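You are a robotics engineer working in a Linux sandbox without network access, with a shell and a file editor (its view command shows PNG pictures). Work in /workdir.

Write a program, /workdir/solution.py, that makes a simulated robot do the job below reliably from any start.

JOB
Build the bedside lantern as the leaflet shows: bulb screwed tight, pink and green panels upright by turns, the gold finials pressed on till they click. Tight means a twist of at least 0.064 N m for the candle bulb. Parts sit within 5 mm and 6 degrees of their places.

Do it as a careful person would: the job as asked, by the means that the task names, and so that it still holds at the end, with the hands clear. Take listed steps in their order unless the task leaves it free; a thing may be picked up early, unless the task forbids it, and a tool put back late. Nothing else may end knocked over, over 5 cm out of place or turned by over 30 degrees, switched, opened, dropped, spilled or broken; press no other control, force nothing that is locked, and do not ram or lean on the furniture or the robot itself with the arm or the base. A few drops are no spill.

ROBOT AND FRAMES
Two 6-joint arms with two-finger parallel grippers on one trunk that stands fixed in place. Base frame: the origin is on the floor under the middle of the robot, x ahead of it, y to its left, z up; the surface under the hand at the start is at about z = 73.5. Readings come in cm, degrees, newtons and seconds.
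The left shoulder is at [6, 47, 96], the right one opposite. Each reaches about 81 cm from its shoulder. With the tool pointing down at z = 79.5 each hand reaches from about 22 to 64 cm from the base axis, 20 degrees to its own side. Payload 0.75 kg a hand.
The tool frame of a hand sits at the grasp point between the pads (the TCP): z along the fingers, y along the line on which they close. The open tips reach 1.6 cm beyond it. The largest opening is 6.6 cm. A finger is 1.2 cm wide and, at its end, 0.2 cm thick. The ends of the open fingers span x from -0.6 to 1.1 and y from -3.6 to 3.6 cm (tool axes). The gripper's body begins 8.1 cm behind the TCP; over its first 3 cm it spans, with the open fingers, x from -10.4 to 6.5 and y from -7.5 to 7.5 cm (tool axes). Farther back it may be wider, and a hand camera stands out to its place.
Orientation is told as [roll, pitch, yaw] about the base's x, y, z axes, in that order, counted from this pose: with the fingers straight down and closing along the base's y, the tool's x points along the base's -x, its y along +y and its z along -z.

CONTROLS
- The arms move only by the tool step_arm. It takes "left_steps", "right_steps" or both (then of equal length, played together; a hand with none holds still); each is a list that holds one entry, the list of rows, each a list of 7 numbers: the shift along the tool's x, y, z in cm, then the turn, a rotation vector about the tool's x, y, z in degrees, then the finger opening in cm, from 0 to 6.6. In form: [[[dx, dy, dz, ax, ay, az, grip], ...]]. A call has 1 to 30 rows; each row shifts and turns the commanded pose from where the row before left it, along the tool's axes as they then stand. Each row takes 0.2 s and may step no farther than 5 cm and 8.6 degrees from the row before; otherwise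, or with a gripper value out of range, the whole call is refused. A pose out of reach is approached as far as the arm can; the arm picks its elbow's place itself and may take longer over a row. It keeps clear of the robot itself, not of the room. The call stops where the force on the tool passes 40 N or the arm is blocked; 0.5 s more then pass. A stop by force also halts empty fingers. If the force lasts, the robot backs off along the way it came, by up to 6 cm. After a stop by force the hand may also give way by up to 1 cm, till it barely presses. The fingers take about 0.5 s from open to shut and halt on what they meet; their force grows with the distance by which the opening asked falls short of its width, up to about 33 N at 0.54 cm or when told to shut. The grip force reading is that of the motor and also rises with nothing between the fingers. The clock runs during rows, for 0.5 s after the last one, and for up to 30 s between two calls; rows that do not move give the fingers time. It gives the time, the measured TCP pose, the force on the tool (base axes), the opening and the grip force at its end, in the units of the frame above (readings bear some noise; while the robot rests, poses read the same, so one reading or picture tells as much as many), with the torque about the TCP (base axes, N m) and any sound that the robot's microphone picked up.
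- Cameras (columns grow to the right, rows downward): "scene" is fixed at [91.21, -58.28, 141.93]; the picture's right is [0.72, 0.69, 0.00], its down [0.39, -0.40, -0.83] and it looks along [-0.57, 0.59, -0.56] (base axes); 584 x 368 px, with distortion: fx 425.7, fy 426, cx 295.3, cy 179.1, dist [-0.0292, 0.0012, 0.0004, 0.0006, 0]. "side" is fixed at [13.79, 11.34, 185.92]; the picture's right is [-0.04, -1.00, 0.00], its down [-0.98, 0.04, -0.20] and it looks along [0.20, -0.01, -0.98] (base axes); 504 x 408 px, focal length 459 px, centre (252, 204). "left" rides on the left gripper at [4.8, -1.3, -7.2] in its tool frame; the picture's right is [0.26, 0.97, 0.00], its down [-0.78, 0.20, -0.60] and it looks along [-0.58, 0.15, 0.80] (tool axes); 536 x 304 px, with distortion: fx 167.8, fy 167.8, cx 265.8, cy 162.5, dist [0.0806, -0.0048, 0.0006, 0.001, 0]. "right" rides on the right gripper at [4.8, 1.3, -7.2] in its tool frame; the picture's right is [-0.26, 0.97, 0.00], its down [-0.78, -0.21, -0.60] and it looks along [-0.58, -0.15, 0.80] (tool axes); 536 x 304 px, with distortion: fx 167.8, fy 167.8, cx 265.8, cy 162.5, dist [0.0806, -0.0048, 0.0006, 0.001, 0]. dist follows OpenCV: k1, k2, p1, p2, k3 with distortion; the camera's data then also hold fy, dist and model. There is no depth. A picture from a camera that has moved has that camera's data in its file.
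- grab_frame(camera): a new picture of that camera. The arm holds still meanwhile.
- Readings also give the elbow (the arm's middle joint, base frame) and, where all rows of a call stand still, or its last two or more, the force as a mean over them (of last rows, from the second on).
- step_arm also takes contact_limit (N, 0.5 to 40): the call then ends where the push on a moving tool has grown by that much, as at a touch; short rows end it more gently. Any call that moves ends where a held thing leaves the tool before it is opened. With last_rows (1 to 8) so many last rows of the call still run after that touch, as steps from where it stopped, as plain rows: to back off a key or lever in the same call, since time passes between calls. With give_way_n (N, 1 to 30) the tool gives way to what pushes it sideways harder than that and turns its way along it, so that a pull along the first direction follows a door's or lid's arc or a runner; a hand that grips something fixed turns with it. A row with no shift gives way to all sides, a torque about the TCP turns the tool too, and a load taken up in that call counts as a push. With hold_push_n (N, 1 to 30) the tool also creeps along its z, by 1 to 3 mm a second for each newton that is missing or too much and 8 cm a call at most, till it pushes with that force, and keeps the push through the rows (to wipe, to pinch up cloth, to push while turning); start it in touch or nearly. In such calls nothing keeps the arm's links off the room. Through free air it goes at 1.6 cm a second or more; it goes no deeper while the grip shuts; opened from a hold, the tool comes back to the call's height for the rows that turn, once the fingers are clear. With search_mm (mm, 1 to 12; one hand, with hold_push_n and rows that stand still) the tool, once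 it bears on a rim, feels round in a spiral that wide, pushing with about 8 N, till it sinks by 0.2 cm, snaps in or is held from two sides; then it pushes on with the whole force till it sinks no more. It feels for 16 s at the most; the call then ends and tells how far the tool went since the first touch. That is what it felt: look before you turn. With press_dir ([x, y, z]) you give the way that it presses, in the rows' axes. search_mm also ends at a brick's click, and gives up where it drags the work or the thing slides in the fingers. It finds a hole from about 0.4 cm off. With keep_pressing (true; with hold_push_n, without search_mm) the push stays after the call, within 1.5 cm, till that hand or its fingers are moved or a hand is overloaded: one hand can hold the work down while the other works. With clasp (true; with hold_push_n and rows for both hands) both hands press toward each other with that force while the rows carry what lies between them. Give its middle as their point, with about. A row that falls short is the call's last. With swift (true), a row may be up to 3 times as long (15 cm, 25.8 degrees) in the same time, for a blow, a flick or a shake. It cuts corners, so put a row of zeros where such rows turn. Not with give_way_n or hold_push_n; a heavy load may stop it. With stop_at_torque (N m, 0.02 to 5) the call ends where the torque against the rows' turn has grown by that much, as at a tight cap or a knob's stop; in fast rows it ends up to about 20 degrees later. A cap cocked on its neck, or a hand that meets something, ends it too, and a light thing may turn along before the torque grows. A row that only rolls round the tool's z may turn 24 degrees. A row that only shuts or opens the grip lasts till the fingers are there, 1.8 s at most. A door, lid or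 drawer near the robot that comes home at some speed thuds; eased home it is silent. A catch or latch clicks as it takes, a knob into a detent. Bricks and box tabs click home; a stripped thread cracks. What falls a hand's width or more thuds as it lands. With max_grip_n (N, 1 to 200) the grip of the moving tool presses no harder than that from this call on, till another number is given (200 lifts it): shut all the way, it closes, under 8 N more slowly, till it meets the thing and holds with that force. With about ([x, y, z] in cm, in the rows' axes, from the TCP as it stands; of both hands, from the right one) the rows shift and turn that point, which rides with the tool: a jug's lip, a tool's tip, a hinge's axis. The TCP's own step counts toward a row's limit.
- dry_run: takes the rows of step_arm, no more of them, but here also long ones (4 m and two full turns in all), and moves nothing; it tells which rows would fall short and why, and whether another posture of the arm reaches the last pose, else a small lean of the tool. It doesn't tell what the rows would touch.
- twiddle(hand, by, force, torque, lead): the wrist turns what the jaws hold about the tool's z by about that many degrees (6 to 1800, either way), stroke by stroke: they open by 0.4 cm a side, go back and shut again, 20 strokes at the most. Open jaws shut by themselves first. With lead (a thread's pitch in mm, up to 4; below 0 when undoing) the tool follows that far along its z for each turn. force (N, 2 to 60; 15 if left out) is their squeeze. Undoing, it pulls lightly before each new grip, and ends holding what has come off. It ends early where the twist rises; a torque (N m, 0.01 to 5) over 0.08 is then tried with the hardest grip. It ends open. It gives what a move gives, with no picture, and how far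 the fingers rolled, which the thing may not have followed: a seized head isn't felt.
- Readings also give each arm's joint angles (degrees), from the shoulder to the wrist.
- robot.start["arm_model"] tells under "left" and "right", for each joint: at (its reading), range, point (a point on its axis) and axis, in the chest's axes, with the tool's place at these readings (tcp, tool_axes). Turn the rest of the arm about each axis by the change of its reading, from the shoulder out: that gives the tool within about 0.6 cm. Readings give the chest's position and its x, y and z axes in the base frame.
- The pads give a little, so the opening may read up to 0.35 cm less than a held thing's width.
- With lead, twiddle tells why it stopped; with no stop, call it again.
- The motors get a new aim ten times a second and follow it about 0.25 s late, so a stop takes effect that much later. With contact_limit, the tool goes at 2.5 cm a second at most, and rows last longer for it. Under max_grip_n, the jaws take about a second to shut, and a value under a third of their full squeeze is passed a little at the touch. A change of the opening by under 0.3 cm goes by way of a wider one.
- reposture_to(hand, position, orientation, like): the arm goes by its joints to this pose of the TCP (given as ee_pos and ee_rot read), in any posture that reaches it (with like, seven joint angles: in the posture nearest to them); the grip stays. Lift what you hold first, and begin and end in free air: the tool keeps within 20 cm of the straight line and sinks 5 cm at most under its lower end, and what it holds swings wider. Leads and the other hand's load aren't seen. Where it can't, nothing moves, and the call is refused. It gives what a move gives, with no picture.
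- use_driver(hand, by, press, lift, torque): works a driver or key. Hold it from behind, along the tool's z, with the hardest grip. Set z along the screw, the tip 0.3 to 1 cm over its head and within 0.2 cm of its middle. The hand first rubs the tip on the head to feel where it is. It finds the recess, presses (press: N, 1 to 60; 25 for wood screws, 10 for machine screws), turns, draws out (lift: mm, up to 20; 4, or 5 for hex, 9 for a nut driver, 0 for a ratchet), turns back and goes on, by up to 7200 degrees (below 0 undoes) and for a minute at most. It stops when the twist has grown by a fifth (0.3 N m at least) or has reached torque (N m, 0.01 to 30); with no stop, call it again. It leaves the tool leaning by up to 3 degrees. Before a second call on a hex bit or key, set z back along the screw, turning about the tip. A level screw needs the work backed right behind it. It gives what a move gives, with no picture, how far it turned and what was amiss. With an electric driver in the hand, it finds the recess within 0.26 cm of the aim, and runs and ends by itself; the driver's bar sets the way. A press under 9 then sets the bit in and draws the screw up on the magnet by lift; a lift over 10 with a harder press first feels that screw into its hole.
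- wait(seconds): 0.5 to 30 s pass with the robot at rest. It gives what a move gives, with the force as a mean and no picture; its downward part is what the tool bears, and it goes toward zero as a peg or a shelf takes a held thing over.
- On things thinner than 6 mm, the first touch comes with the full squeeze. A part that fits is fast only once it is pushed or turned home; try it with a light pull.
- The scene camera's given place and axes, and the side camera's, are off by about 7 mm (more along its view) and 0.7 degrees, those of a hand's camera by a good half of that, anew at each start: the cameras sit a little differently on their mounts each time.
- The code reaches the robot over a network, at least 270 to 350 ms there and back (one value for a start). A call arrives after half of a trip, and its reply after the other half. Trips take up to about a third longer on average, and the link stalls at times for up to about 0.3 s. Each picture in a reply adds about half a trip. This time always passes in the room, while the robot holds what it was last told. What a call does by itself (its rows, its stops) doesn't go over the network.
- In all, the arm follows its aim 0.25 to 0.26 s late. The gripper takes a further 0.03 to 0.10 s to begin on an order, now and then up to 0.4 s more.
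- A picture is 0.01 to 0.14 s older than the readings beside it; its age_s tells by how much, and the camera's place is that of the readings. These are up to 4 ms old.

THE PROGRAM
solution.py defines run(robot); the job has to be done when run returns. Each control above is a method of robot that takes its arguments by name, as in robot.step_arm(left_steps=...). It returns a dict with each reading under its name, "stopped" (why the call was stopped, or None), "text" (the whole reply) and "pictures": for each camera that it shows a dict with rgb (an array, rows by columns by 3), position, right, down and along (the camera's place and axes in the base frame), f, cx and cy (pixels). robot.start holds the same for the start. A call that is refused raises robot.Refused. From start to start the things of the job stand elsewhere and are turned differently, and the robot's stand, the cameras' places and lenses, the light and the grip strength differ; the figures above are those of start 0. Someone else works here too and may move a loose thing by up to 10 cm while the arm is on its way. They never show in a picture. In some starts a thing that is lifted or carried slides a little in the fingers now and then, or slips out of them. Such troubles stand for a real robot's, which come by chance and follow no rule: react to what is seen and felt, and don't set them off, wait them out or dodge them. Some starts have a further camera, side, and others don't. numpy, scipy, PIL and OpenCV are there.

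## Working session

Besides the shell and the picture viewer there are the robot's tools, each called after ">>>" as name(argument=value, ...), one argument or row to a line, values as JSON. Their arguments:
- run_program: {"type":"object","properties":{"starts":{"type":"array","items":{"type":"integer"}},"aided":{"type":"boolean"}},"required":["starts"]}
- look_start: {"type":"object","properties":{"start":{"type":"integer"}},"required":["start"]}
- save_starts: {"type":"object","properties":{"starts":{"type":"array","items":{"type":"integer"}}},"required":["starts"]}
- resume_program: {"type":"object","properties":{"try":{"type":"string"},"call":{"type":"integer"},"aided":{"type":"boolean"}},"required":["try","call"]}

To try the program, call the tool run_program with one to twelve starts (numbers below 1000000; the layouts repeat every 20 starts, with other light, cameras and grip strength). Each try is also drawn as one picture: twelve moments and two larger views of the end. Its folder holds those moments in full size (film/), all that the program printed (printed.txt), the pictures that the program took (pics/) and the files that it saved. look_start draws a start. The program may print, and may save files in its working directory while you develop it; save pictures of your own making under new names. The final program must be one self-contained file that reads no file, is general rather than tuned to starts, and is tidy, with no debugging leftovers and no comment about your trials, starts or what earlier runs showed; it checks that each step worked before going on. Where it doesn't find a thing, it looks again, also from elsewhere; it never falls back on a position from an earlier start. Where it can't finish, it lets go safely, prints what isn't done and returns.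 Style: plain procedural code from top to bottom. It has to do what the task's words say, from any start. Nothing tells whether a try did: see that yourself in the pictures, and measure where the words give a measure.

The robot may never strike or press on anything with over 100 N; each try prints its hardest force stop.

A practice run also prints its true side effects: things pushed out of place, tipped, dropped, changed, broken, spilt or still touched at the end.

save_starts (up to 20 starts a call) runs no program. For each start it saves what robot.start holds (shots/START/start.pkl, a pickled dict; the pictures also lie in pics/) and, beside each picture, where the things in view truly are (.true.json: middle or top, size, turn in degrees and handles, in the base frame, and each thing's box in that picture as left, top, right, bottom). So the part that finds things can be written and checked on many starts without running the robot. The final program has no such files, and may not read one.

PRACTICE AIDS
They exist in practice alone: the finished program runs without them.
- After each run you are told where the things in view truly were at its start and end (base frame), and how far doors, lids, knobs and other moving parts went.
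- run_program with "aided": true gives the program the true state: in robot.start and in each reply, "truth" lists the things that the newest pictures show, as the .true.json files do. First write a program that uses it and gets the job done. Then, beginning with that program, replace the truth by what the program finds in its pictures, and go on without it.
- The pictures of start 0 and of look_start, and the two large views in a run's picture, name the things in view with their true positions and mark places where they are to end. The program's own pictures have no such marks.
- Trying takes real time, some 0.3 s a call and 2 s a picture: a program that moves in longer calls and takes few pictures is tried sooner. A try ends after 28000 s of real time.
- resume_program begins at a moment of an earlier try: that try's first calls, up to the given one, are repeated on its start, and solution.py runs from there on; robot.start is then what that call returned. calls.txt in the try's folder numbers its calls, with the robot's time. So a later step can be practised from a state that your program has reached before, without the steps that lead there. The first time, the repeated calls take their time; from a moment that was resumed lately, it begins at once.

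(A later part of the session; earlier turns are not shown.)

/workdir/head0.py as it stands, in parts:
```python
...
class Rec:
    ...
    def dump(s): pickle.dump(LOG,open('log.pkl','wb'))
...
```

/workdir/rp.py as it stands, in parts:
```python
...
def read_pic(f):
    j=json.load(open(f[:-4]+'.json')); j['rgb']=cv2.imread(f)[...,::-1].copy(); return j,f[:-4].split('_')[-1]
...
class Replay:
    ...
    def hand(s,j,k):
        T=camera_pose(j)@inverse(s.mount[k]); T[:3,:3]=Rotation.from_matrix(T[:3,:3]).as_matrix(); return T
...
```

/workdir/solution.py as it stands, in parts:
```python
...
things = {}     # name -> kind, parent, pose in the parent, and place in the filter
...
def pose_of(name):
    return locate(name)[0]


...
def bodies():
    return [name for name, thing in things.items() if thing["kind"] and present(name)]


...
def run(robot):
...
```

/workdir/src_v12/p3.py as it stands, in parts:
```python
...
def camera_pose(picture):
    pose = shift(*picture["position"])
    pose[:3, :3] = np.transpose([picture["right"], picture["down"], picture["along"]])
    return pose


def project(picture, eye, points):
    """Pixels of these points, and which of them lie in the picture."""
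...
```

>>> run_program(
  starts=[268,288,308,281,282,286,289,292,295,297,298,294],
)

```text
start 268: the program ran to its end; ended at 1549 s after 932 calls; force stops 0; side effects: none; picture: runs/030_start268/film.png
truly, at the start (base frame, cm): lantern base middle [48.9, -4.9, 77.1], turned -4.0 degrees; lantern post middle [52.0, 10.6, 82.4], turned -90.0 degrees; plum blossom panel middle [51.5, 22.8, 81.2], turned -90.0 degrees; lantern post middle [49.0, 15.6, 82.4], turned -90.0 degrees; bamboo panel middle [43.5, 22.8, 81.2], turned -90.0 degrees; lantern post middle [45.2, 10.6, 82.4], turned -90.0 degrees; plum blossom panel middle [35.5, 22.8, 81.2], turned -90.0 degrees; lantern post middle [42.2, 15.6, 82.4], turned -90.0 degrees; bamboo panel middle [51.5, 31.3, 81.2], turned -90.0 degrees; lantern post middle [38.4, 10.6, 82.4], turned -90.0 degrees; plum blossom panel middle [43.5, 31.3, 81.2], turned -90.0 degrees; lantern post middle [35.4, 15.6, 82.4], turned -90.0 degrees; bamboo panel middle [35.5, 31.3, 81.2], turned -90.0 degrees; lantern crown middle [42.9, -26.9, 76.4], turned -90.0 degrees; gold finial middle [35.9, -39.9, 75.6], turned -90.0 degrees; gold finial middle [45.1, -42.3, 75.6], turned 148.0 degrees
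truly, at the end (base frame, cm): lantern base middle [45.1, -2.4, 77.1], turned 0.0 degrees; lantern post middle [41.0, 4.5, 84.4], turned -118.0 degrees; plum blossom panel middle [39.1, -5.8, 83.2], turned -60.0 degrees; lantern post middle [49.0, 4.5, 84.4], turned -99.0 degrees; bamboo panel middle [45.2, -9.3, 83.2], turned -180.0 degrees; lantern post middle [41.1, -9.3, 84.4], turned -99.0 degrees; plum blossom panel middle [51.1, -5.8, 83.2], turned -120.0 degrees; lantern post middle [37.1, -2.4, 84.4], turned -109.0 degrees; bamboo panel middle [51.1, 1.1, 83.2], turned -60.0 degrees; lantern post middle [49.1, -9.3, 84.4], turned -114.0 degrees; plum blossom panel middle [45.0, 4.6, 83.2], turned 0.0 degrees; lantern post middle [53.1, -2.3, 84.4], turned -125.0 degrees; bamboo panel middle [39.1, 1.1, 83.2], turned -120.0 degrees; lantern crown middle [45.1, -2.4, 92.2], turned -60.0 degrees; gold finial middle [53.1, -2.3, 92.6], turned 62.0 degrees; gold finial middle [49.1, -9.3, 92.6], turned -44.0 degrees
Trouble: the post 5 doesn't go into its place.
The lantern is built.

start 288: the program ran to its end; ended at 1355 s after 780 calls; force stops 0; side effects: none; picture: runs/030_start288/film.png
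truly, at the start (base frame, cm): lantern base middle [48.9, -4.9, 77.1], turned -4.0 degrees; lantern post middle [52.0, 10.6, 82.4], turned -90.0 degrees; plum blossom panel middle [51.5, 22.8, 81.2], turned -90.0 degrees; lantern post middle [49.0, 15.6, 82.4], turned -90.0 degrees; bamboo panel middle [43.5, 22.8, 81.2], turned -90.0 degrees; lantern post middle [45.2, 10.6, 82.4], turned -90.0 degrees; plum blossom panel middle [35.5, 22.8, 81.2], turned -90.0 degrees; lantern post middle [42.2, 15.6, 82.4], turned -90.0 degrees; bamboo panel middle [51.5, 31.3, 81.2], turned -90.0 degrees; lantern post middle [38.4, 10.6, 82.4], turned -90.0 degrees; plum blossom panel middle [43.5, 31.3, 81.2], turned -90.0 degrees; lantern post middle [35.4, 15.6, 82.4], turned -90.0 degrees; bamboo panel middle [35.5, 31.3, 81.2], turned -90.0 degrees; lantern crown middle [42.9, -26.9, 76.4], turned -90.0 degrees; gold finial middle [35.9, -39.9, 75.6], turned -90.0 degrees; gold finial middle [45.1, -42.3, 75.6], turned 148.0 degrees
truly, at the end (base frame, cm): lantern base middle [45.5, -2.1, 77.1], turned -1.0 degrees; lantern post middle [53.5, -2.3, 84.4], turned -73.0 degrees; plum blossom panel middle [51.5, -5.7, 83.2], turned -121.0 degrees; lantern post middle [41.4, -8.9, 84.4], turned -117.0 degrees; bamboo panel middle [45.4, -9.0, 83.2], turned 179.0 degrees; lantern post middle [49.6, 4.8, 84.4], turned -88.0 degrees; plum blossom panel middle [39.4, -5.4, 83.2], turned -61.0 degrees; lantern post middle [37.5, -2.0, 84.4], turned -112.0 degrees; bamboo panel middle [51.6, 1.2, 83.2], turned -61.0 degrees; lantern post middle [49.4, -9.1, 84.4], turned -110.0 degrees; plum blossom panel middle [45.6, 4.8, 83.2], turned -1.0 degrees; lantern post middle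 [41.6, 4.9, 84.4], turned -74.0 degrees; bamboo panel middle [39.6, 1.5, 83.2], turned -121.0 degrees; lantern crown middle [45.5, -2.1, 92.2], turned -61.0 degrees; gold finial middle [49.6, 4.8, 92.6], turned 143.0 degrees; gold finial middle [53.4, -2.2, 92.6], turned 6.0 degrees
The lantern is built.

start 308: the program ran to its end; ended at 1397 s after 791 calls; force stops 0; side effects: none; picture: runs/030_start308/film.png
truly, at the start (base frame, cm): lantern base middle [48.9, -4.9, 77.1], turned -4.0 degrees; lantern post middle [52.0, 10.6, 82.4], turned -90.0 degrees; plum blossom panel middle [51.5, 22.8, 81.2], turned -90.0 degrees; lantern post middle [49.0, 15.6, 82.4], turned -90.0 degrees; bamboo panel middle [43.5, 22.8, 81.2], turned -90.0 degrees; lantern post middle [45.2, 10.6, 82.4], turned -90.0 degrees; plum blossom panel middle [35.5, 22.8, 81.2], turned -90.0 degrees; lantern post middle [42.2, 15.6, 82.4], turned -90.0 degrees; bamboo panel middle [51.5, 31.3, 81.2], turned -90.0 degrees; lantern post middle [38.4, 10.6, 82.4], turned -90.0 degrees; plum blossom panel middle [43.5, 31.3, 81.2], turned -90.0 degrees; lantern post middle [35.4, 15.6, 82.4], turned -90.0 degrees; bamboo panel middle [35.5, 31.3, 81.2], turned -90.0 degrees; lantern crown middle [42.9, -26.9, 76.4], turned -90.0 degrees; gold finial middle [35.9, -39.9, 75.6], turned -90.0 degrees; gold finial middle [45.1, -42.3, 75.6], turned 148.0 degrees
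truly, at the end (base frame, cm): lantern base middle [45.8, -2.0, 77.1], turned -1.0 degrees; lantern post middle [53.7, -2.1, 84.4], turned -73.0 degrees; plum blossom panel middle [39.7, -5.4, 83.2], turned -61.0 degrees; lantern post middle [41.7, -8.9, 84.4], turned -118.0 degrees; bamboo panel middle [45.6, -8.9, 83.2], turned 179.0 degrees; lantern post middle [49.8, 4.9, 84.4], turned -86.0 degrees; plum blossom panel middle [51.7, -5.5, 83.2], turned -121.0 degrees; lantern post middle [37.8, -1.9, 84.4], turned -113.0 degrees; bamboo panel middle [51.8, 1.3, 83.2], turned -60.0 degrees; lantern post middle [49.7, -9.0, 84.4], turned -111.0 degrees; plum blossom panel middle [45.9, 4.9, 83.2], turned -1.0 degrees; lantern post middle [41.9, 5.0, 84.4], turned -72.0 degrees; bamboo panel middle [39.9, 1.6, 83.2], turned -121.0 degrees; lantern crown middle [45.7, -2.0, 92.2], turned -61.0 degrees; gold finial middle [41.9, 4.9, 92.6], turned 119.0 degrees; gold finial middle [53.7, -2.0, 92.6], turned -53.0 degrees
Trouble: the green 2 isn't where it was.
The lantern is built.

start 281: the program ran to its end; ended at 1301 s after 765 calls; force stops 0; side effects: none; picture: runs/030_start281/film.png
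truly, at the start (base frame, cm): lantern base middle [38.7, 5.2, 77.1], turned -90.0 degrees; lantern post middle [46.7, 20.2, 82.4], turned -90.0 degrees; plum blossom panel middle [46.2, 32.4, 81.2], turned -90.0 degrees; lantern post middle [43.7, 25.2, 82.4], turned -90.0 degrees; bamboo panel middle [38.2, 32.4, 81.2], turned -90.0 degrees; lantern post middle [39.9, 20.2, 82.4], turned -90.0 degrees; plum blossom panel middle [30.2, 32.4, 81.2], turned -90.0 degrees; lantern post middle [36.9, 25.2, 82.4], turned -90.0 degrees; bamboo panel middle [46.1, 40.9, 81.2], turned -90.0 degrees; lantern post middle [33.1, 20.2, 82.4], turned -90.0 degrees; plum blossom panel middle [38.1, 40.9, 81.2], turned -90.0 degrees; lantern post middle [30.1, 25.2, 82.4], turned -90.0 degrees; bamboo panel middle [30.1, 40.9, 81.2], turned -90.0 degrees; lantern crown middle [37.8, -17.3, 76.4], turned -90.0 degrees; gold finial middle [32.8, -31.0, 75.6], turned -54.0 degrees; gold finial middle [36.4, -30.3, 75.6], turned -90.0 degrees
truly, at the end (base frame, cm): lantern base middle [38.6, 5.7, 77.1], turned -90.0 degrees; lantern post middle [31.7, 9.7, 84.4], turned -103.0 degrees; plum blossom panel middle [31.7, 5.6, 83.2], turned -90.0 degrees; lantern post middle [45.6, 1.7, 84.4], turned -118.0 degrees; bamboo panel middle [45.6, 5.7, 83.2], turned -90.0 degrees; lantern post middle [38.6, 13.7, 84.4], turned -103.0 degrees; plum blossom panel middle [42.2, -0.3, 83.2], turned -150.0 degrees; lantern post middle [45.5, 9.7, 84.4], turned -111.0 degrees; bamboo panel middle [35.2, -0.4, 83.2], turned -30.0 degrees; lantern post middle [38.6, -2.3, 84.4], turned -103.0 degrees; plum blossom panel middle [42.1, 11.6, 83.2], turned -30.0 degrees; lantern post middle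 [31.7, 1.7, 84.4], turned -100.0 degrees; bamboo panel middle [35.1, 11.6, 83.2], turned 30.0 degrees; lantern crown middle [38.6, 5.7, 92.2], turned 30.0 degrees; gold finial middle [38.6, -2.3, 92.6], turned 76.0 degrees; gold finial middle [45.5, 9.7, 92.6], turned 82.0 degrees
Trouble: the finial 2 isn't where it was.
The lantern is built.

start 282: the program ran to its end; ended at 1259 s after 733 calls; force stops 0; side effects: none; picture: runs/030_start282/film.png
truly, at the start (base frame, cm): lantern base middle [37.5, 5.0, 77.1], turned -90.0 degrees; lantern post middle [45.5, 20.0, 82.4], turned -90.0 degrees; plum blossom panel middle [45.0, 32.2, 81.2], turned -90.0 degrees; lantern post middle [42.5, 25.0, 82.4], turned -90.0 degrees; bamboo panel middle [37.0, 32.2, 81.2], turned -90.0 degrees; lantern post middle [38.7, 20.0, 82.4], turned -90.0 degrees; plum blossom panel middle [29.0, 32.2, 81.2], turned -90.0 degrees; lantern post middle [35.7, 25.0, 82.4], turned -90.0 degrees; bamboo panel middle [45.0, 40.7, 81.2], turned -90.0 degrees; lantern post middle [31.9, 20.0, 82.4], turned -90.0 degrees; plum blossom panel middle [37.0, 40.7, 81.2], turned -90.0 degrees; lantern post middle [28.9, 25.0, 82.4], turned -90.0 degrees; bamboo panel middle [29.0, 40.7, 81.2], turned -90.0 degrees; lantern crown middle [36.5, -17.5, 76.4], turned -90.0 degrees; gold finial middle [31.2, -29.5, 75.6], turned -52.0 degrees; gold finial middle [35.0, -30.5, 75.6], turned -90.0 degrees
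truly, at the end (base frame, cm): lantern base middle [37.0, 5.6, 77.1], turned -90.0 degrees; lantern post middle [30.1, 1.6, 84.4], turned -124.0 degrees; plum blossom panel middle [40.7, -0.7, 83.2], turned -150.0 degrees; lantern post middle [44.0, 9.6, 84.4], turned -115.0 degrees; bamboo panel middle [44.0, 5.6, 83.2], turned -90.0 degrees; lantern post middle [30.1, 9.6, 84.4], turned -101.0 degrees; plum blossom panel middle [40.6, 11.5, 83.2], turned -30.0 degrees; lantern post middle [37.0, -2.5, 84.4], turned -102.0 degrees; bamboo panel middle [33.5, -0.4, 83.2], turned -30.0 degrees; lantern post middle [43.9, 1.5, 84.4], turned -103.0 degrees; plum blossom panel middle [30.1, 5.6, 83.2], turned -90.0 degrees; lantern post middle [37.0, 13.6, 84.4], turned -94.0 degrees; bamboo panel middle [33.5, 11.5, 83.2], turned 30.0 degrees; lantern crown middle [37.0, 5.6, 92.2], turned 30.0 degrees; gold finial middle [37.0, -2.5, 92.6], turned -149.0 degrees; gold finial middle [43.9, 9.6, 92.6], turned 101.0 degrees
The lantern is built.

start 286: the program ran to its end; ended at 1224 s after 723 calls; force stops 0; side effects: none; picture: runs/030_start286/film.png
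truly, at the start (base frame, cm): lantern base middle [39.2, 0.8, 77.1], turned -90.0 degrees; lantern post middle [47.3, 15.8, 82.4], turned -90.0 degrees; plum blossom panel middle [46.8, 28.0, 81.2], turned -90.0 degrees; lantern post middle [44.3, 20.8, 82.4], turned -90.0 degrees; bamboo panel middle [38.8, 28.0, 81.2], turned -90.0 degrees; lantern post middle [40.5, 15.8, 82.4], turned -90.0 degrees; plum blossom panel middle [30.8, 28.0, 81.2], turned -90.0 degrees; lantern post middle [37.5, 20.8, 82.4], turned -90.0 degrees; bamboo panel middle [46.8, 36.5, 81.2], turned -90.0 degrees; lantern post middle [33.7, 15.8, 82.4], turned -90.0 degrees; plum blossom panel middle [38.8, 36.5, 81.2], turned -90.0 degrees; lantern post middle [30.7, 20.8, 82.4], turned -90.0 degrees; bamboo panel middle [30.8, 36.5, 81.2], turned -90.0 degrees; lantern crown middle [38.1, -21.7, 76.4], turned -90.0 degrees; gold finial middle [31.8, -37.4, 75.6], turned 21.0 degrees; gold finial middle [40.2, -35.6, 75.6], turned 149.0 degrees
truly, at the end (base frame, cm): lantern base middle [39.1, 1.0, 77.1], turned -90.0 degrees; lantern post middle [46.0, -3.1, 84.4], turned -103.0 degrees; plum blossom panel middle [32.2, 0.9, 83.2], turned -90.0 degrees; lantern post middle [32.2, -3.0, 84.4], turned -120.0 degrees; bamboo panel middle [46.0, 0.9, 83.2], turned -90.0 degrees; lantern post middle [46.0, 5.0, 84.4], turned -103.0 degrees; plum blossom panel middle [42.6, -5.0, 83.2], turned -150.0 degrees; lantern post middle [39.1, 8.9, 84.4], turned -99.0 degrees; bamboo panel middle [35.6, -5.0, 83.2], turned -30.0 degrees; lantern post middle [39.1, -7.0, 84.4], turned -102.0 degrees; plum blossom panel middle [42.6, 6.9, 83.2], turned -30.0 degrees; lantern post middle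 [32.2, 5.0, 84.4], turned -102.0 degrees; bamboo panel middle [35.6, 6.9, 83.2], turned 30.0 degrees; lantern crown middle [39.1, 1.0, 92.2], turned -30.0 degrees; gold finial middle [39.1, 8.9, 92.6], turned -93.0 degrees; gold finial middle [46.0, 5.0, 92.6], turned -12.0 degrees
The lantern is built.

start 289: the program ran to its end; ended at 1352 s after 791 calls; force stops 0; side effects: none; picture: runs/030_start289/film.png
truly, at the start (base frame, cm): lantern base middle [32.9, -3.8, 77.1], turned -92.0 degrees; lantern post middle [41.5, 10.9, 82.4], turned -92.0 degrees; plum blossom panel middle [41.5, 23.1, 81.2], turned -92.0 degrees; lantern post middle [38.7, 16.0, 82.4], turned -92.0 degrees; bamboo panel middle [33.5, 23.4, 81.2], turned -92.0 degrees; lantern post middle [34.7, 11.1, 82.4], turned -92.0 degrees; plum blossom panel middle [25.5, 23.7, 81.2], turned -92.0 degrees; lantern post middle [31.9, 16.2, 82.4], turned -92.0 degrees; bamboo panel middle [41.8, 31.6, 81.2], turned -92.0 degrees; lantern post middle [27.9, 11.4, 82.4], turned -92.0 degrees; plum blossom panel middle [33.8, 31.9, 81.2], turned -92.0 degrees; lantern post middle [25.1, 16.5, 82.4], turned -92.0 degrees; bamboo panel middle [25.8, 32.2, 81.2], turned -92.0 degrees; lantern crown middle [31.1, -26.3, 76.4], turned -92.0 degrees; gold finial middle [26.1, -39.9, 75.6], turned 113.0 degrees; gold finial middle [30.2, -40.9, 75.6], turned 176.0 degrees
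truly, at the end (base frame, cm): lantern base middle [32.5, -4.4, 77.1], turned -91.0 degrees; lantern post middle [39.3, -8.6, 84.4], turned -82.0 degrees; plum blossom panel middle [36.1, 1.5, 83.2], turned -31.0 degrees; lantern post middle [25.5, -8.2, 84.4], turned -123.0 degrees; bamboo panel middle [39.4, -4.5, 83.2], turned -91.0 degrees; lantern post middle [32.6, 3.6, 84.4], turned -80.0 degrees; plum blossom panel middle [35.9, -10.5, 83.2], turned -151.0 degrees; lantern post middle [39.5, -0.5, 84.4], turned -95.0 degrees; bamboo panel middle [28.8, -10.3, 83.2], turned -31.0 degrees; lantern post middle [32.3, -12.4, 84.4], turned -125.0 degrees; plum blossom panel middle [25.2, -4.2, 83.2], turned -91.0 degrees; lantern post middle [25.7, -0.3, 84.4], turned -102.0 degrees; bamboo panel middle [29.2, 1.7, 83.2], turned -151.0 degrees; lantern crown middle [32.5, -4.4, 92.2], turned -91.0 degrees; gold finial middle [32.6, 3.6, 92.6], turned 65.0 degrees; gold finial middle [39.5, -0.5, 92.6], turned -162.0 degrees
Trouble: the finial 1 isn't where it was.
The lantern is built.

start 292: the program ran to its end; ended at 1310 s after 744 calls; force stops 0; side effects: none; picture: runs/030_start292/film.png
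truly, at the start (base frame, cm): lantern base middle [38.0, 5.3, 77.1], turned -90.0 degrees; lantern post middle [46.1, 20.3, 82.4], turned -90.0 degrees; plum blossom panel middle [45.7, 32.5, 81.2], turned -90.0 degrees; lantern post middle [43.1, 25.3, 82.4], turned -90.0 degrees; bamboo panel middle [37.7, 32.5, 81.2], turned -90.0 degrees; lantern post middle [39.3, 20.3, 82.4], turned -90.0 degrees; plum blossom panel middle [29.7, 32.6, 81.2], turned -90.0 degrees; lantern post middle [36.3, 25.3, 82.4], turned -90.0 degrees; bamboo panel middle [45.7, 41.0, 81.2], turned -90.0 degrees; lantern post middle [32.5, 20.4, 82.4], turned -90.0 degrees; plum blossom panel middle [37.7, 41.0, 81.2], turned -90.0 degrees; lantern post middle [29.5, 25.4, 82.4], turned -90.0 degrees; bamboo panel middle [29.7, 41.1, 81.2], turned -90.0 degrees; lantern crown middle [45.1, -18.6, 76.4], turned 5.0 degrees; gold finial middle [30.3, -26.5, 75.6], turned -49.0 degrees; gold finial middle [33.0, -30.7, 75.6], turned -5.0 degrees
truly, at the end (base frame, cm): lantern base middle [37.4, 6.0, 77.1], turned -90.0 degrees; lantern post middle [30.5, 10.0, 84.4], turned -102.0 degrees; plum blossom panel middle [30.5, 6.0, 83.2], turned -90.0 degrees; lantern post middle [37.5, -2.0, 84.4], turned -135.0 degrees; bamboo panel middle [44.4, 6.0, 83.2], turned -90.0 degrees; lantern post middle [44.4, 10.0, 84.4], turned -103.0 degrees; plum blossom panel middle [41.0, 0.0, 83.2], turned -150.0 degrees; lantern post middle [30.5, 2.0, 84.4], turned -111.0 degrees; bamboo panel middle [34.0, -0.1, 83.2], turned -30.0 degrees; lantern post middle [44.4, 2.0, 84.4], turned -98.0 degrees; plum blossom panel middle [40.9, 12.0, 83.2], turned -30.0 degrees; lantern post middle [37.4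, 14.0, 84.4], turned -107.0 degrees; bamboo panel middle [33.9, 11.9, 83.2], turned 30.0 degrees; lantern crown middle [37.4, 6.0, 92.2], turned -90.0 degrees; gold finial middle [37.4, -2.0, 92.6], turned 86.0 degrees; gold finial middle [30.5, 10.0, 92.6], turned -172.0 degrees
Trouble: the finial 4 isn't where it was.
The lantern is built.

start 295: the program ran to its end; ended at 421 s after 233 calls; force stops 0; side effects: none; picture: runs/030_start295/film.png
truly, at the start (base frame, cm): lantern base middle [37.5, 0.0, 77.1], turned -90.0 degrees; lantern post middle [45.5, 15.0, 82.4], turned -90.0 degrees; plum blossom panel middle [45.0, 27.2, 81.2], turned -90.0 degrees; lantern post middle [42.5, 20.0, 82.4], turned -90.0 degrees; bamboo panel middle [37.0, 27.2, 81.2], turned -90.0 degrees; lantern post middle [38.7, 15.0, 82.4], turned -90.0 degrees; plum blossom panel middle [29.0, 27.2, 81.2], turned -90.0 degrees; lantern post middle [35.7, 20.0, 82.4], turned -90.0 degrees; bamboo panel middle [45.0, 35.7, 81.2], turned -90.0 degrees; lantern post middle [31.9, 15.0, 82.4], turned -90.0 degrees; plum blossom panel middle [37.0, 35.7, 81.2], turned -90.0 degrees; lantern post middle [28.9, 20.0, 82.4], turned -90.0 degrees; bamboo panel middle [29.0, 35.7, 81.2], turned -90.0 degrees; lantern crown middle [36.5, -22.5, 76.4], turned -90.0 degrees; gold finial middle [29.5, -35.5, 75.6], turned -90.0 degrees; gold finial middle [34.4, -37.5, 75.6], turned 96.0 degrees
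truly, at the end (base frame, cm): lantern base middle [37.5, 0.0, 77.1], turned -90.0 degrees; lantern post middle [45.5, 15.0, 82.4], turned -90.0 degrees; plum blossom panel middle [45.0, 27.2, 81.2], turned -90.0 degrees; lantern post middle [42.5, 20.0, 82.4], turned -90.0 degrees; bamboo panel middle [37.0, 27.2, 81.2], turned -90.0 degrees; lantern post middle [38.7, 15.0, 82.4], turned -90.0 degrees; plum blossom panel middle [29.0, 27.2, 81.2], turned -90.0 degrees; lantern post middle [35.7, 20.0, 82.4], turned -90.0 degrees; bamboo panel middle [45.0, 35.7, 81.2], turned -90.0 degrees; lantern post middle [31.9, 15.0, 82.4], turned -90.0 degrees; plum blossom panel middle [37.0, 35.7, 81.2], turned -90.0 degrees; lantern post middle [28.9, 20.0, 82.4], turned -90.0 degrees; bamboo panel middle [29.0, 35.7, 81.2], turned -90.0 degrees; lantern crown middle [36.5, -22.5, 76.4], turned -90.0 degrees; gold finial middle [29.5, -35.5, 75.6], turned -90.0 degrees; gold finial middle [34.4, -37.5, 75.6], turned 96.0 degrees
Trouble: the bulb isn't where it was.
Trouble: there is no way to bring the bulb to its place.
Trouble: there is no way to bring the bulb to its place.
Trouble: there is no way to bring the bulb to its place.
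Trouble: there is no way to bring the bulb to its place.
Trouble: there is no way to bring the bulb to its place.
Trouble: there is no way to bring the bulb to its place.
Trouble: there is no way to bring the bulb to its place.
Trouble: there is no way to bring the bulb to its place.
Trouble: there is no way to bring the bulb to its place.
Trouble: there is no way to bring the bulb to its place.
Trouble: there is no way to bring the bulb to its place.
Not done: bulb, post, pink, green, crown, finial.

start 297: the program ran to its end; ended at 1195 s after 696 calls; force stops 0; side effects: none; picture: runs/030_start297/film.png
truly, at the start (base frame, cm): lantern base middle [38.9, 7.0, 77.1], turned -89.0 degrees; lantern post middle [46.7, 22.1, 82.4], turned -89.0 degrees; plum blossom panel middle [46.1, 34.3, 81.2], turned -89.0 degrees; lantern post middle [43.7, 27.0, 82.4], turned -89.0 degrees; bamboo panel middle [38.1, 34.2, 81.2], turned -89.0 degrees; lantern post middle [39.9, 22.0, 82.4], turned -89.0 degrees; plum blossom panel middle [30.1, 34.1, 81.2], turned -89.0 degrees; lantern post middle [36.9, 27.0, 82.4], turned -89.0 degrees; bamboo panel middle [46.0, 42.8, 81.2], turned -89.0 degrees; lantern post middle [33.1, 21.9, 82.4], turned -89.0 degrees; plum blossom panel middle [38.0, 42.7, 81.2], turned -89.0 degrees; lantern post middle [30.1, 26.9, 82.4], turned -89.0 degrees; bamboo panel middle [30.0, 42.6, 81.2], turned -89.0 degrees; lantern crown middle [38.1, -15.5, 76.4], turned -89.0 degrees; gold finial middle [31.9, -29.2, 75.6], turned 116.0 degrees; gold finial middle [36.7, -28.5, 75.6], turned -89.0 degrees
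truly, at the end (base frame, cm): lantern base middle [38.1, 7.6, 77.1], turned -90.0 degrees; lantern post middle [31.2, 3.6, 84.4], turned -105.0 degrees; plum blossom panel middle [31.1, 7.5, 83.2], turned -90.0 degrees; lantern post middle [45.0, 11.6, 84.4], turned -106.0 degrees; bamboo panel middle [45.0, 7.7, 83.2], turned -90.0 degrees; lantern post middle [38.0, 15.6, 84.4], turned -103.0 degrees; plum blossom panel middle [41.7, 1.6, 83.2], turned -149.0 degrees; lantern post middle [38.1, -0.4, 84.4], turned -105.0 degrees; bamboo panel middle [34.6, 1.5, 83.2], turned -30.0 degrees; lantern post middle [45.1, 3.6, 84.4], turned -102.0 degrees; plum blossom panel middle [41.4, 13.6, 83.2], turned -30.0 degrees; lantern post middle [31.1, 11.5, 84.4], turned -100.0 degrees; bamboo panel middle [34.6, 13.5, 83.2], turned 31.0 degrees; lantern crown middle [38.1, 7.6, 92.2], turned 30.0 degrees; gold finial middle [31.1, 3.6, 92.6], turned 26.0 degrees; gold finial middle [31.1, 11.5, 92.6], turned 81.0 degrees
The lantern is built.

start 298: the program ran to its end; ended at 1278 s after 747 calls; force stops 0; side effects: none; picture: runs/030_start298/film.png
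truly, at the start (base frame, cm): lantern base middle [39.6, -0.1, 77.1], turned 84.0 degrees; lantern post middle [45.5, 15.0, 82.4], turned -90.0 degrees; plum blossom panel middle [45.0, 27.2, 81.2], turned -90.0 degrees; lantern post middle [42.5, 20.0, 82.4], turned -90.0 degrees; bamboo panel middle [37.0, 27.2, 81.2], turned -90.0 degrees; lantern post middle [38.7, 15.0, 82.4], turned -90.0 degrees; plum blossom panel middle [29.0, 27.2, 81.2], turned -90.0 degrees; lantern post middle [35.7, 20.0, 82.4], turned -90.0 degrees; bamboo panel middle [45.0, 35.7, 81.2], turned -90.0 degrees; lantern post middle [31.9, 15.0, 82.4], turned -90.0 degrees; plum blossom panel middle [37.0, 35.7, 81.2], turned -90.0 degrees; lantern post middle [28.9, 20.0, 82.4], turned -90.0 degrees; bamboo panel middle [29.0, 35.7, 81.2], turned -90.0 degrees; lantern crown middle [36.5, -22.5, 76.4], turned -90.0 degrees; gold finial middle [29.5, -35.5, 75.6], turned -90.0 degrees; gold finial middle [35.0, -35.5, 75.6], turned -90.0 degrees
truly, at the end (base frame, cm): lantern base middle [39.5, -0.3, 77.1], turned 84.0 degrees; lantern post middle [46.0, -4.9, 84.4], turned -87.0 degrees; plum blossom panel middle [32.3, 0.4, 83.2], turned -96.0 degrees; lantern post middle [46.8, 3.0, 84.4], turned -114.0 degrees; bamboo panel middle [46.4, -0.9, 83.2], turned -96.0 degrees; lantern post middle [40.3, 7.7, 84.4], turned -105.0 degrees; plum blossom panel middle [42.4, -6.6, 83.2], turned -156.0 degrees; lantern post middle [32.2, -3.5, 84.4], turned -110.0 degrees; bamboo panel middle [35.4, -5.9, 83.2], turned -36.0 degrees; lantern post middle [38.7, -8.2, 84.4], turned -107.0 degrees; plum blossom panel middle [43.5, 5.4, 83.2], turned -36.0 degrees; lantern post middle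 [33.0, 4.4, 84.4], turned -90.0 degrees; bamboo panel middle [36.6, 6.0, 83.2], turned 24.0 degrees; lantern crown middle [39.5, -0.3, 92.2], turned -36.0 degrees; gold finial middle [46.8, 3.0, 92.6], turned 82.0 degrees; gold finial middle [40.3, 7.7, 92.6], turned 167.0 degrees
The lantern is built.

start 294: the program ran to its end; ended at 1246 s after 759 calls; force stops 0; side effects: none; picture: runs/030_start294/film.png
truly, at the start (base frame, cm): lantern base middle [42.9, 5.7, 77.1], turned -91.0 degrees; lantern post middle [51.1, 20.6, 82.4], turned -91.0 degrees; plum blossom panel middle [50.8, 32.8, 81.2], turned -91.0 degrees; lantern post middle [48.2, 25.6, 82.4], turned -91.0 degrees; bamboo panel middle [42.8, 32.9, 81.2], turned -91.0 degrees; lantern post middle [44.3, 20.7, 82.4], turned -91.0 degrees; plum blossom panel middle [34.8, 33.0, 81.2], turned -91.0 degrees; lantern post middle [41.4, 25.7, 82.4], turned -91.0 degrees; bamboo panel middle [50.9, 41.3, 81.2], turned -91.0 degrees; lantern post middle [37.5, 20.8, 82.4], turned -91.0 degrees; plum blossom panel middle [42.9, 41.4, 81.2], turned -91.0 degrees; lantern post middle [34.6, 25.8, 82.4], turned -91.0 degrees; bamboo panel middle [34.9, 41.5, 81.2], turned -91.0 degrees; lantern crown middle [41.6, -16.8, 76.4], turned -91.0 degrees; gold finial middle [36.8, -31.1, 75.6], turned -88.0 degrees; gold finial middle [41.7, -30.5, 75.6], turned 100.0 degrees
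truly, at the end (base frame, cm): lantern base middle [42.4, 6.9, 77.1], turned -89.0 degrees; lantern post middle [49.3, 11.1, 84.4], turned -103.0 degrees; plum blossom panel middle [35.5, 6.7, 83.2], turned -89.0 degrees; lantern post middle [35.6, 2.8, 84.4], turned -115.0 degrees; bamboo panel middle [49.4, 7.1, 83.2], turned -89.0 degrees; lantern post middle [42.3, 14.9, 84.4], turned -109.0 degrees; plum blossom panel middle [46.1, 1.1, 83.2], turned -149.0 degrees; lantern post middle [49.5, 3.1, 84.4], turned -114.0 degrees; bamboo panel middle [38.8, 12.8, 83.2], turned 31.0 degrees; lantern post middle [42.6, -1.1, 84.4], turned -101.0 degrees; plum blossom panel middle [45.8, 12.9, 83.2], turned -29.0 degrees; lantern post middle [35.4, 10.8, 84.4], turned -121.0 degrees; bamboo panel middle [39.1, 0.8, 83.2], turned -29.0 degrees; lantern crown middle [42.4, 6.9, 92.2], turned 31.0 degrees; gold finial middle [42.4, 14.9, 92.6], turned 65.0 degrees; gold finial middle [49.3, 11.0, 92.6], turned 15.0 degrees
The lantern is built.
```

```bash
cd /workdir; md5sum solution.py final_v12.py; ls runs/030_start295/film; cat > t14.py <<'E'
from rp import *
import copy,sys,pickle
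R=Replay('runs/030_start295',int(sys.argv[1])); S={}
def nt(*a):
    if a[0] not in('paper','rests','held','at','lower'): print(R.k,*[('%.2f'%x if isinstance(x,(float,np.floating)) else x) for x in a])
    if a[0]=='plan': S[R.k]=(copy.deepcopy(known),copy.deepcopy(things),copy.deepcopy(arms)); print('   bulb',pose_of('bulb')[:3,3],pose_of('bulb')[:3,2],things['bulb']['parent'])
dev.note=nt; dev.checkpoint=lambda:None
try: run(R)
except Done as e: print('done',e)
pickle.dump(S,open('S295.pkl','wb'))
for n in bodies(): print(n,pose_of(n)[:3,3].round(1),end='; ')
E
timeout 500 python t14.py 62 2>&1 | cut -c1-1800 | grep -v "^30 find" | tail -40
```

```text
b05083562f3ee880388abc0d0bda67e2  solution.py
b05083562f3ee880388abc0d0bda67e2  final_v12.py
00_0s.png
01_18s.png
02_42s.png
03_90s.png
04_110s.png
05_130s.png
06_165s.png
07_204s.png
08_242s.png
09_290s.png
10_365s.png
11_421s.png
30 missing []
30 plan 0.19 right bulb  28.00
   bulb [58.38 -9.45 74.4 ] [0. 0. 1.] None
33 inspect bulb 6/1.00
35 inspect bulb 25/0.45
35 again bulb 0.41 0.41 [ 0.03  0.12 -0.    0.    0.    0.57] 0
37 inspect bulb 21/0.80
37 opening 3.29
40 inspect bulb 26/0.34
40 again bulb 0.38 0.65 [-0.35  0.    0.16  0.18 -4.26 -0.11] 0
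45 inspect bulb 3/0.36 bulb 20/0.56 base 69/0.99 base 51/1.00
48 inspect bulb 7/0.62 bulb 34/0.44 base 68/0.99 base 84/1.00
51 inspect bulb 13/0.50 bulb 37/0.39 base 64/0.99 base 85/0.97
51 hover [ 0.02 -0.09  1.52] 0.44 [-0.35 -0.01  0.08  0.3  -3.89 -0.14]
56 inspect bulb 13/0.39 bulb 35/0.41 base 65/0.97 base 85/0.98
56 hover [ 0.18 -0.05  1.65] 1.01 [-0.33 -0.02  0.09  0.28 -3.99 -0.12]
61 inspect bulb 13/0.34 bulb 37/0.32 base 64/0.98 base 85/0.98
61 hover [-0.1  -0.07  1.57] 0.70 [-0.29 -0.02  0.1   0.26 -3.93 -0.09]
done 
left finger- [ 19.1  22.  102.6]; left finger+ [ 24.6  25.7 102.7]; right finger- [39.  -1.9 85.8]; right finger+ [36.5  0.2 85.8]; mat [42.8 -0.3 74.4]; base [38.  -0.2 74.4]; crown [ 36.8 -22.8  74.4]; post 1 [32.4 14.9 74.4]; post 2 [46.  14.7 74.4]; post 3 [36.2 19.8 74.4]; post 4 [29.4 19.9 74.4]; post 5 [43.  19.8 74.4]; post 6 [39.3 14.8 74.4]; holder of post 1 [32.4 14.9 74.4]; holder of post 2 [46.  14.8 74.4]; holder of post 3 [36.3 19.9 74.4]; holder of post 4 [29.4 19.9 74.4]; holder of post 5 [43.1 19.7 74.4]; holder of post 6 [39.3 14.8 74.4]; green 1 [45.6 35.5 74.4]; green 2 [37.5 27.  74.4]; green 3 [29.6 35.6 74.4]; holder of green 1 [45.6 35.4 74.4]; holder of green 2 [37.6 27.  74.4]; holder of green 3 [29.6 35.6 74.4]; pink 1 [37.6 35.5 74.4]; pink 2 [29.6 27.1 74.4]; pink 3 [45.5 27.  74.4]; holder of pink 1 [37.6 35.6 74.4]; holder of pink 2 [29.5 27.1 74.4]; holder of pink 3 [45.5 27.  74.4]; bulb [38.2 -0.4 80.3]; finial 1 [ 46.4 -34.9  74.4]; finial 2 [ 34.6 -37.8  74.4]; finial 3 [ 37.6 -51.7  73.5]; finial 4 [ 55.8 -49.7  73.5]; finial 5 [ 29.7 -35.8  74.4]; finial 6 [ 29.7 -40.7  74.4]; ring [56.5 -5.3 74.4]; 
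```

View /workdir/runs/030_start295/film.png

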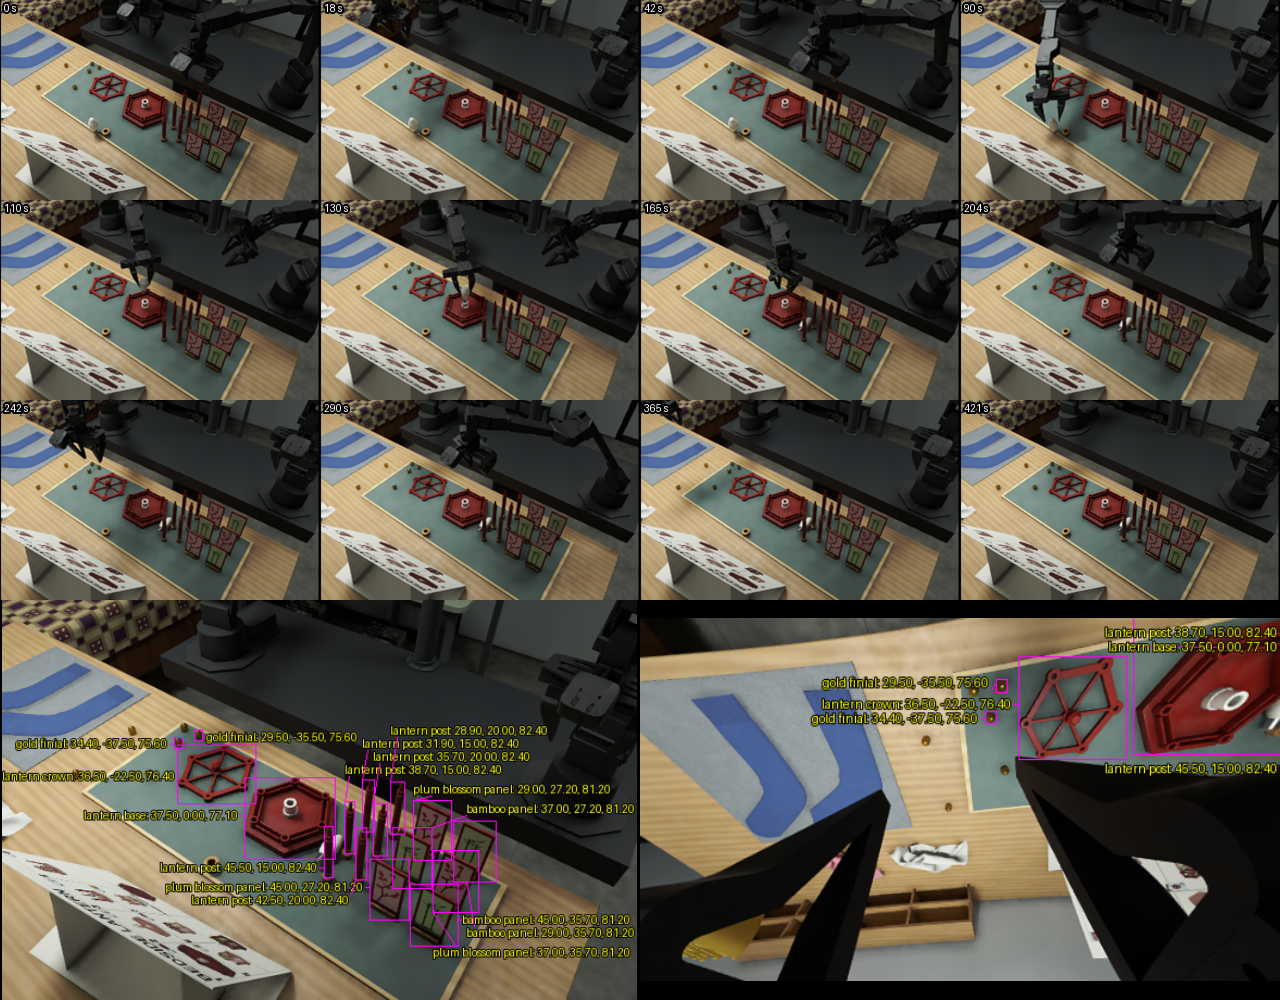

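```bash
cd /workdir; sed -n 37,100p runs/030_start295/calls.txt | awk '{printf "%s:%s:%s ",$1,$2,substr($4,1,4)}'; echo; cat > t15.py <<'E'
from rp import *
import sys
R=Replay('runs/030_start295'); ks=[k for k in sorted(R.P) if 35<=k<=90][:24]; ims=[]
for k in ks:
    j,c=read_pic(R.P[k][1]); T=R.hand(j,c); print(k,c,T[:3,3].round(2),T[:3,2].round(2))
    if c=='right': im=j['rgb'][20:260,150:390]
    else:
        u=project(j,camera_pose(j),np.array([[37.5,0,82.]]))[0][0].astype(int); im=j['rgb'][max(0,u[1]-50):u[1]+50,max(0,u[0]-50):u[0]+50]
    im=cv2.resize(im,(260,260),interpolation=cv2.INTER_CUBIC); im=np.clip(im*1.4,0,255).astype(np.uint8); cv2.putText(im,'%d%s'%(k,c[0]),(3,15),0,.55,(255,255,0),1); ims.append(im)
while len(ims)%6: ims.append(ims[0]*0)
cv2.imwrite('v295.png',np.vstack([np.hstack(ims[i:i+6]) for i in range(0,len(ims),6)])[...,::-1])
E
python t15.py
```

```text
37:92.5:grab 38:94.6:step 39:96.5:step 40:96.8:grab 41:100.3:step 42:103.4:step 43:106.3:step 44:106.6:grab 45:107.5:grab 46:110.4:step 47:110.7:grab 48:111.4:grab 49:114.0:step 50:114.4:grab 51:115.0:grab 52:117.0:step 53:118.6:step 54:120.5:step 55:120.8:grab 56:121.5:grab 57:123.5:step 58:125.1:step 59:127.0:step 60:127.4:grab 61:128.0:grab 62:130.0:step 63:131.7:step 64:133.3:step 65:135.4:step 66:135.7:grab 67:136.4:grab 68:138.6:step 69:140.2:step 70:141.9:step 71:144.0:step 72:144.3:grab 73:145.0:grab 74:147.1:step 75:149.0:step 76:150.4:step 77:150.8:grab 78:151.5:grab 79:154.7:step 80:155.0:grab 81:155.7:grab 82:161.3:step 83:161.6:grab 84:164.6:step 85:165.0:grab 86:167.7:step 87:170.8:step 88:176.9:step 89:177.2:grab 90:179.8:step 91:180.1:grab 92:182.6:step 93:183.0:grab 94:185.2:step 95:185.5:grab 96:193.6:step 97:198.2:step 98:198.6:grab 99:200.8:step 100:201.2:grab 
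35 right [58.07 -9.56 82.92] [ 0.34  0.31 -0.89]
37 right [58.07 -9.38 79.87] [ 0.36  0.3  -0.88]
40 right [57.81 -9.45 82.28] [ 0.35  0.29 -0.89]
44 left [ 21.76  24.09 102.47] [ 0.33 -0.5  -0.8 ]
45 right [ 37.28  -0.67 101.62] [ 0.24  0.34 -0.91]
47 left [ 21.74  24.1  102.44] [ 0.33 -0.5  -0.8 ]
48 right [37.48 -0.76 89.53] [ 0.25  0.33 -0.91]
50 left [ 21.73  24.11 102.43] [ 0.33 -0.5  -0.8 ]
51 right [37.45 -0.71 85.55] [ 0.24  0.33 -0.91]
55 left [ 21.72  24.12 102.43] [ 0.33 -0.5  -0.8 ]
56 right [37.57 -0.69 85.71] [ 0.25  0.34 -0.91]
60 left [ 21.71  24.11 102.42] [ 0.33 -0.5  -0.8 ]
61 right [37.16 -0.58 85.66] [ 0.25  0.33 -0.91]
66 left [ 21.7   24.11 102.44] [ 0.33 -0.51 -0.8 ]
67 right [37.63 -0.85 85.8 ] [ 0.26  0.34 -0.9 ]
72 left [ 21.69  24.11 102.44] [ 0.33 -0.51 -0.8 ]
73 right [37.53 -0.35 85.77] [ 0.25  0.34 -0.91]
77 left [ 21.69  24.11 102.45] [ 0.33 -0.51 -0.8 ]
78 right [37.72 -0.59 83.84] [ 0.24  0.34 -0.91]
80 left [ 21.69  24.12 102.46] [ 0.33 -0.51 -0.8 ]
81 right [37.65 -0.44 98.94] [ 0.23  0.34 -0.91]
83 right [37.56  0.07 99.46] [ 0.01  0.09 -1.  ]
85 right [37.43  0.19 87.37] [-0.05  0.01 -1.  ]
89 right [ 32.87  -8.34 102.36] [-0.21 -0.02 -0.98]
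```

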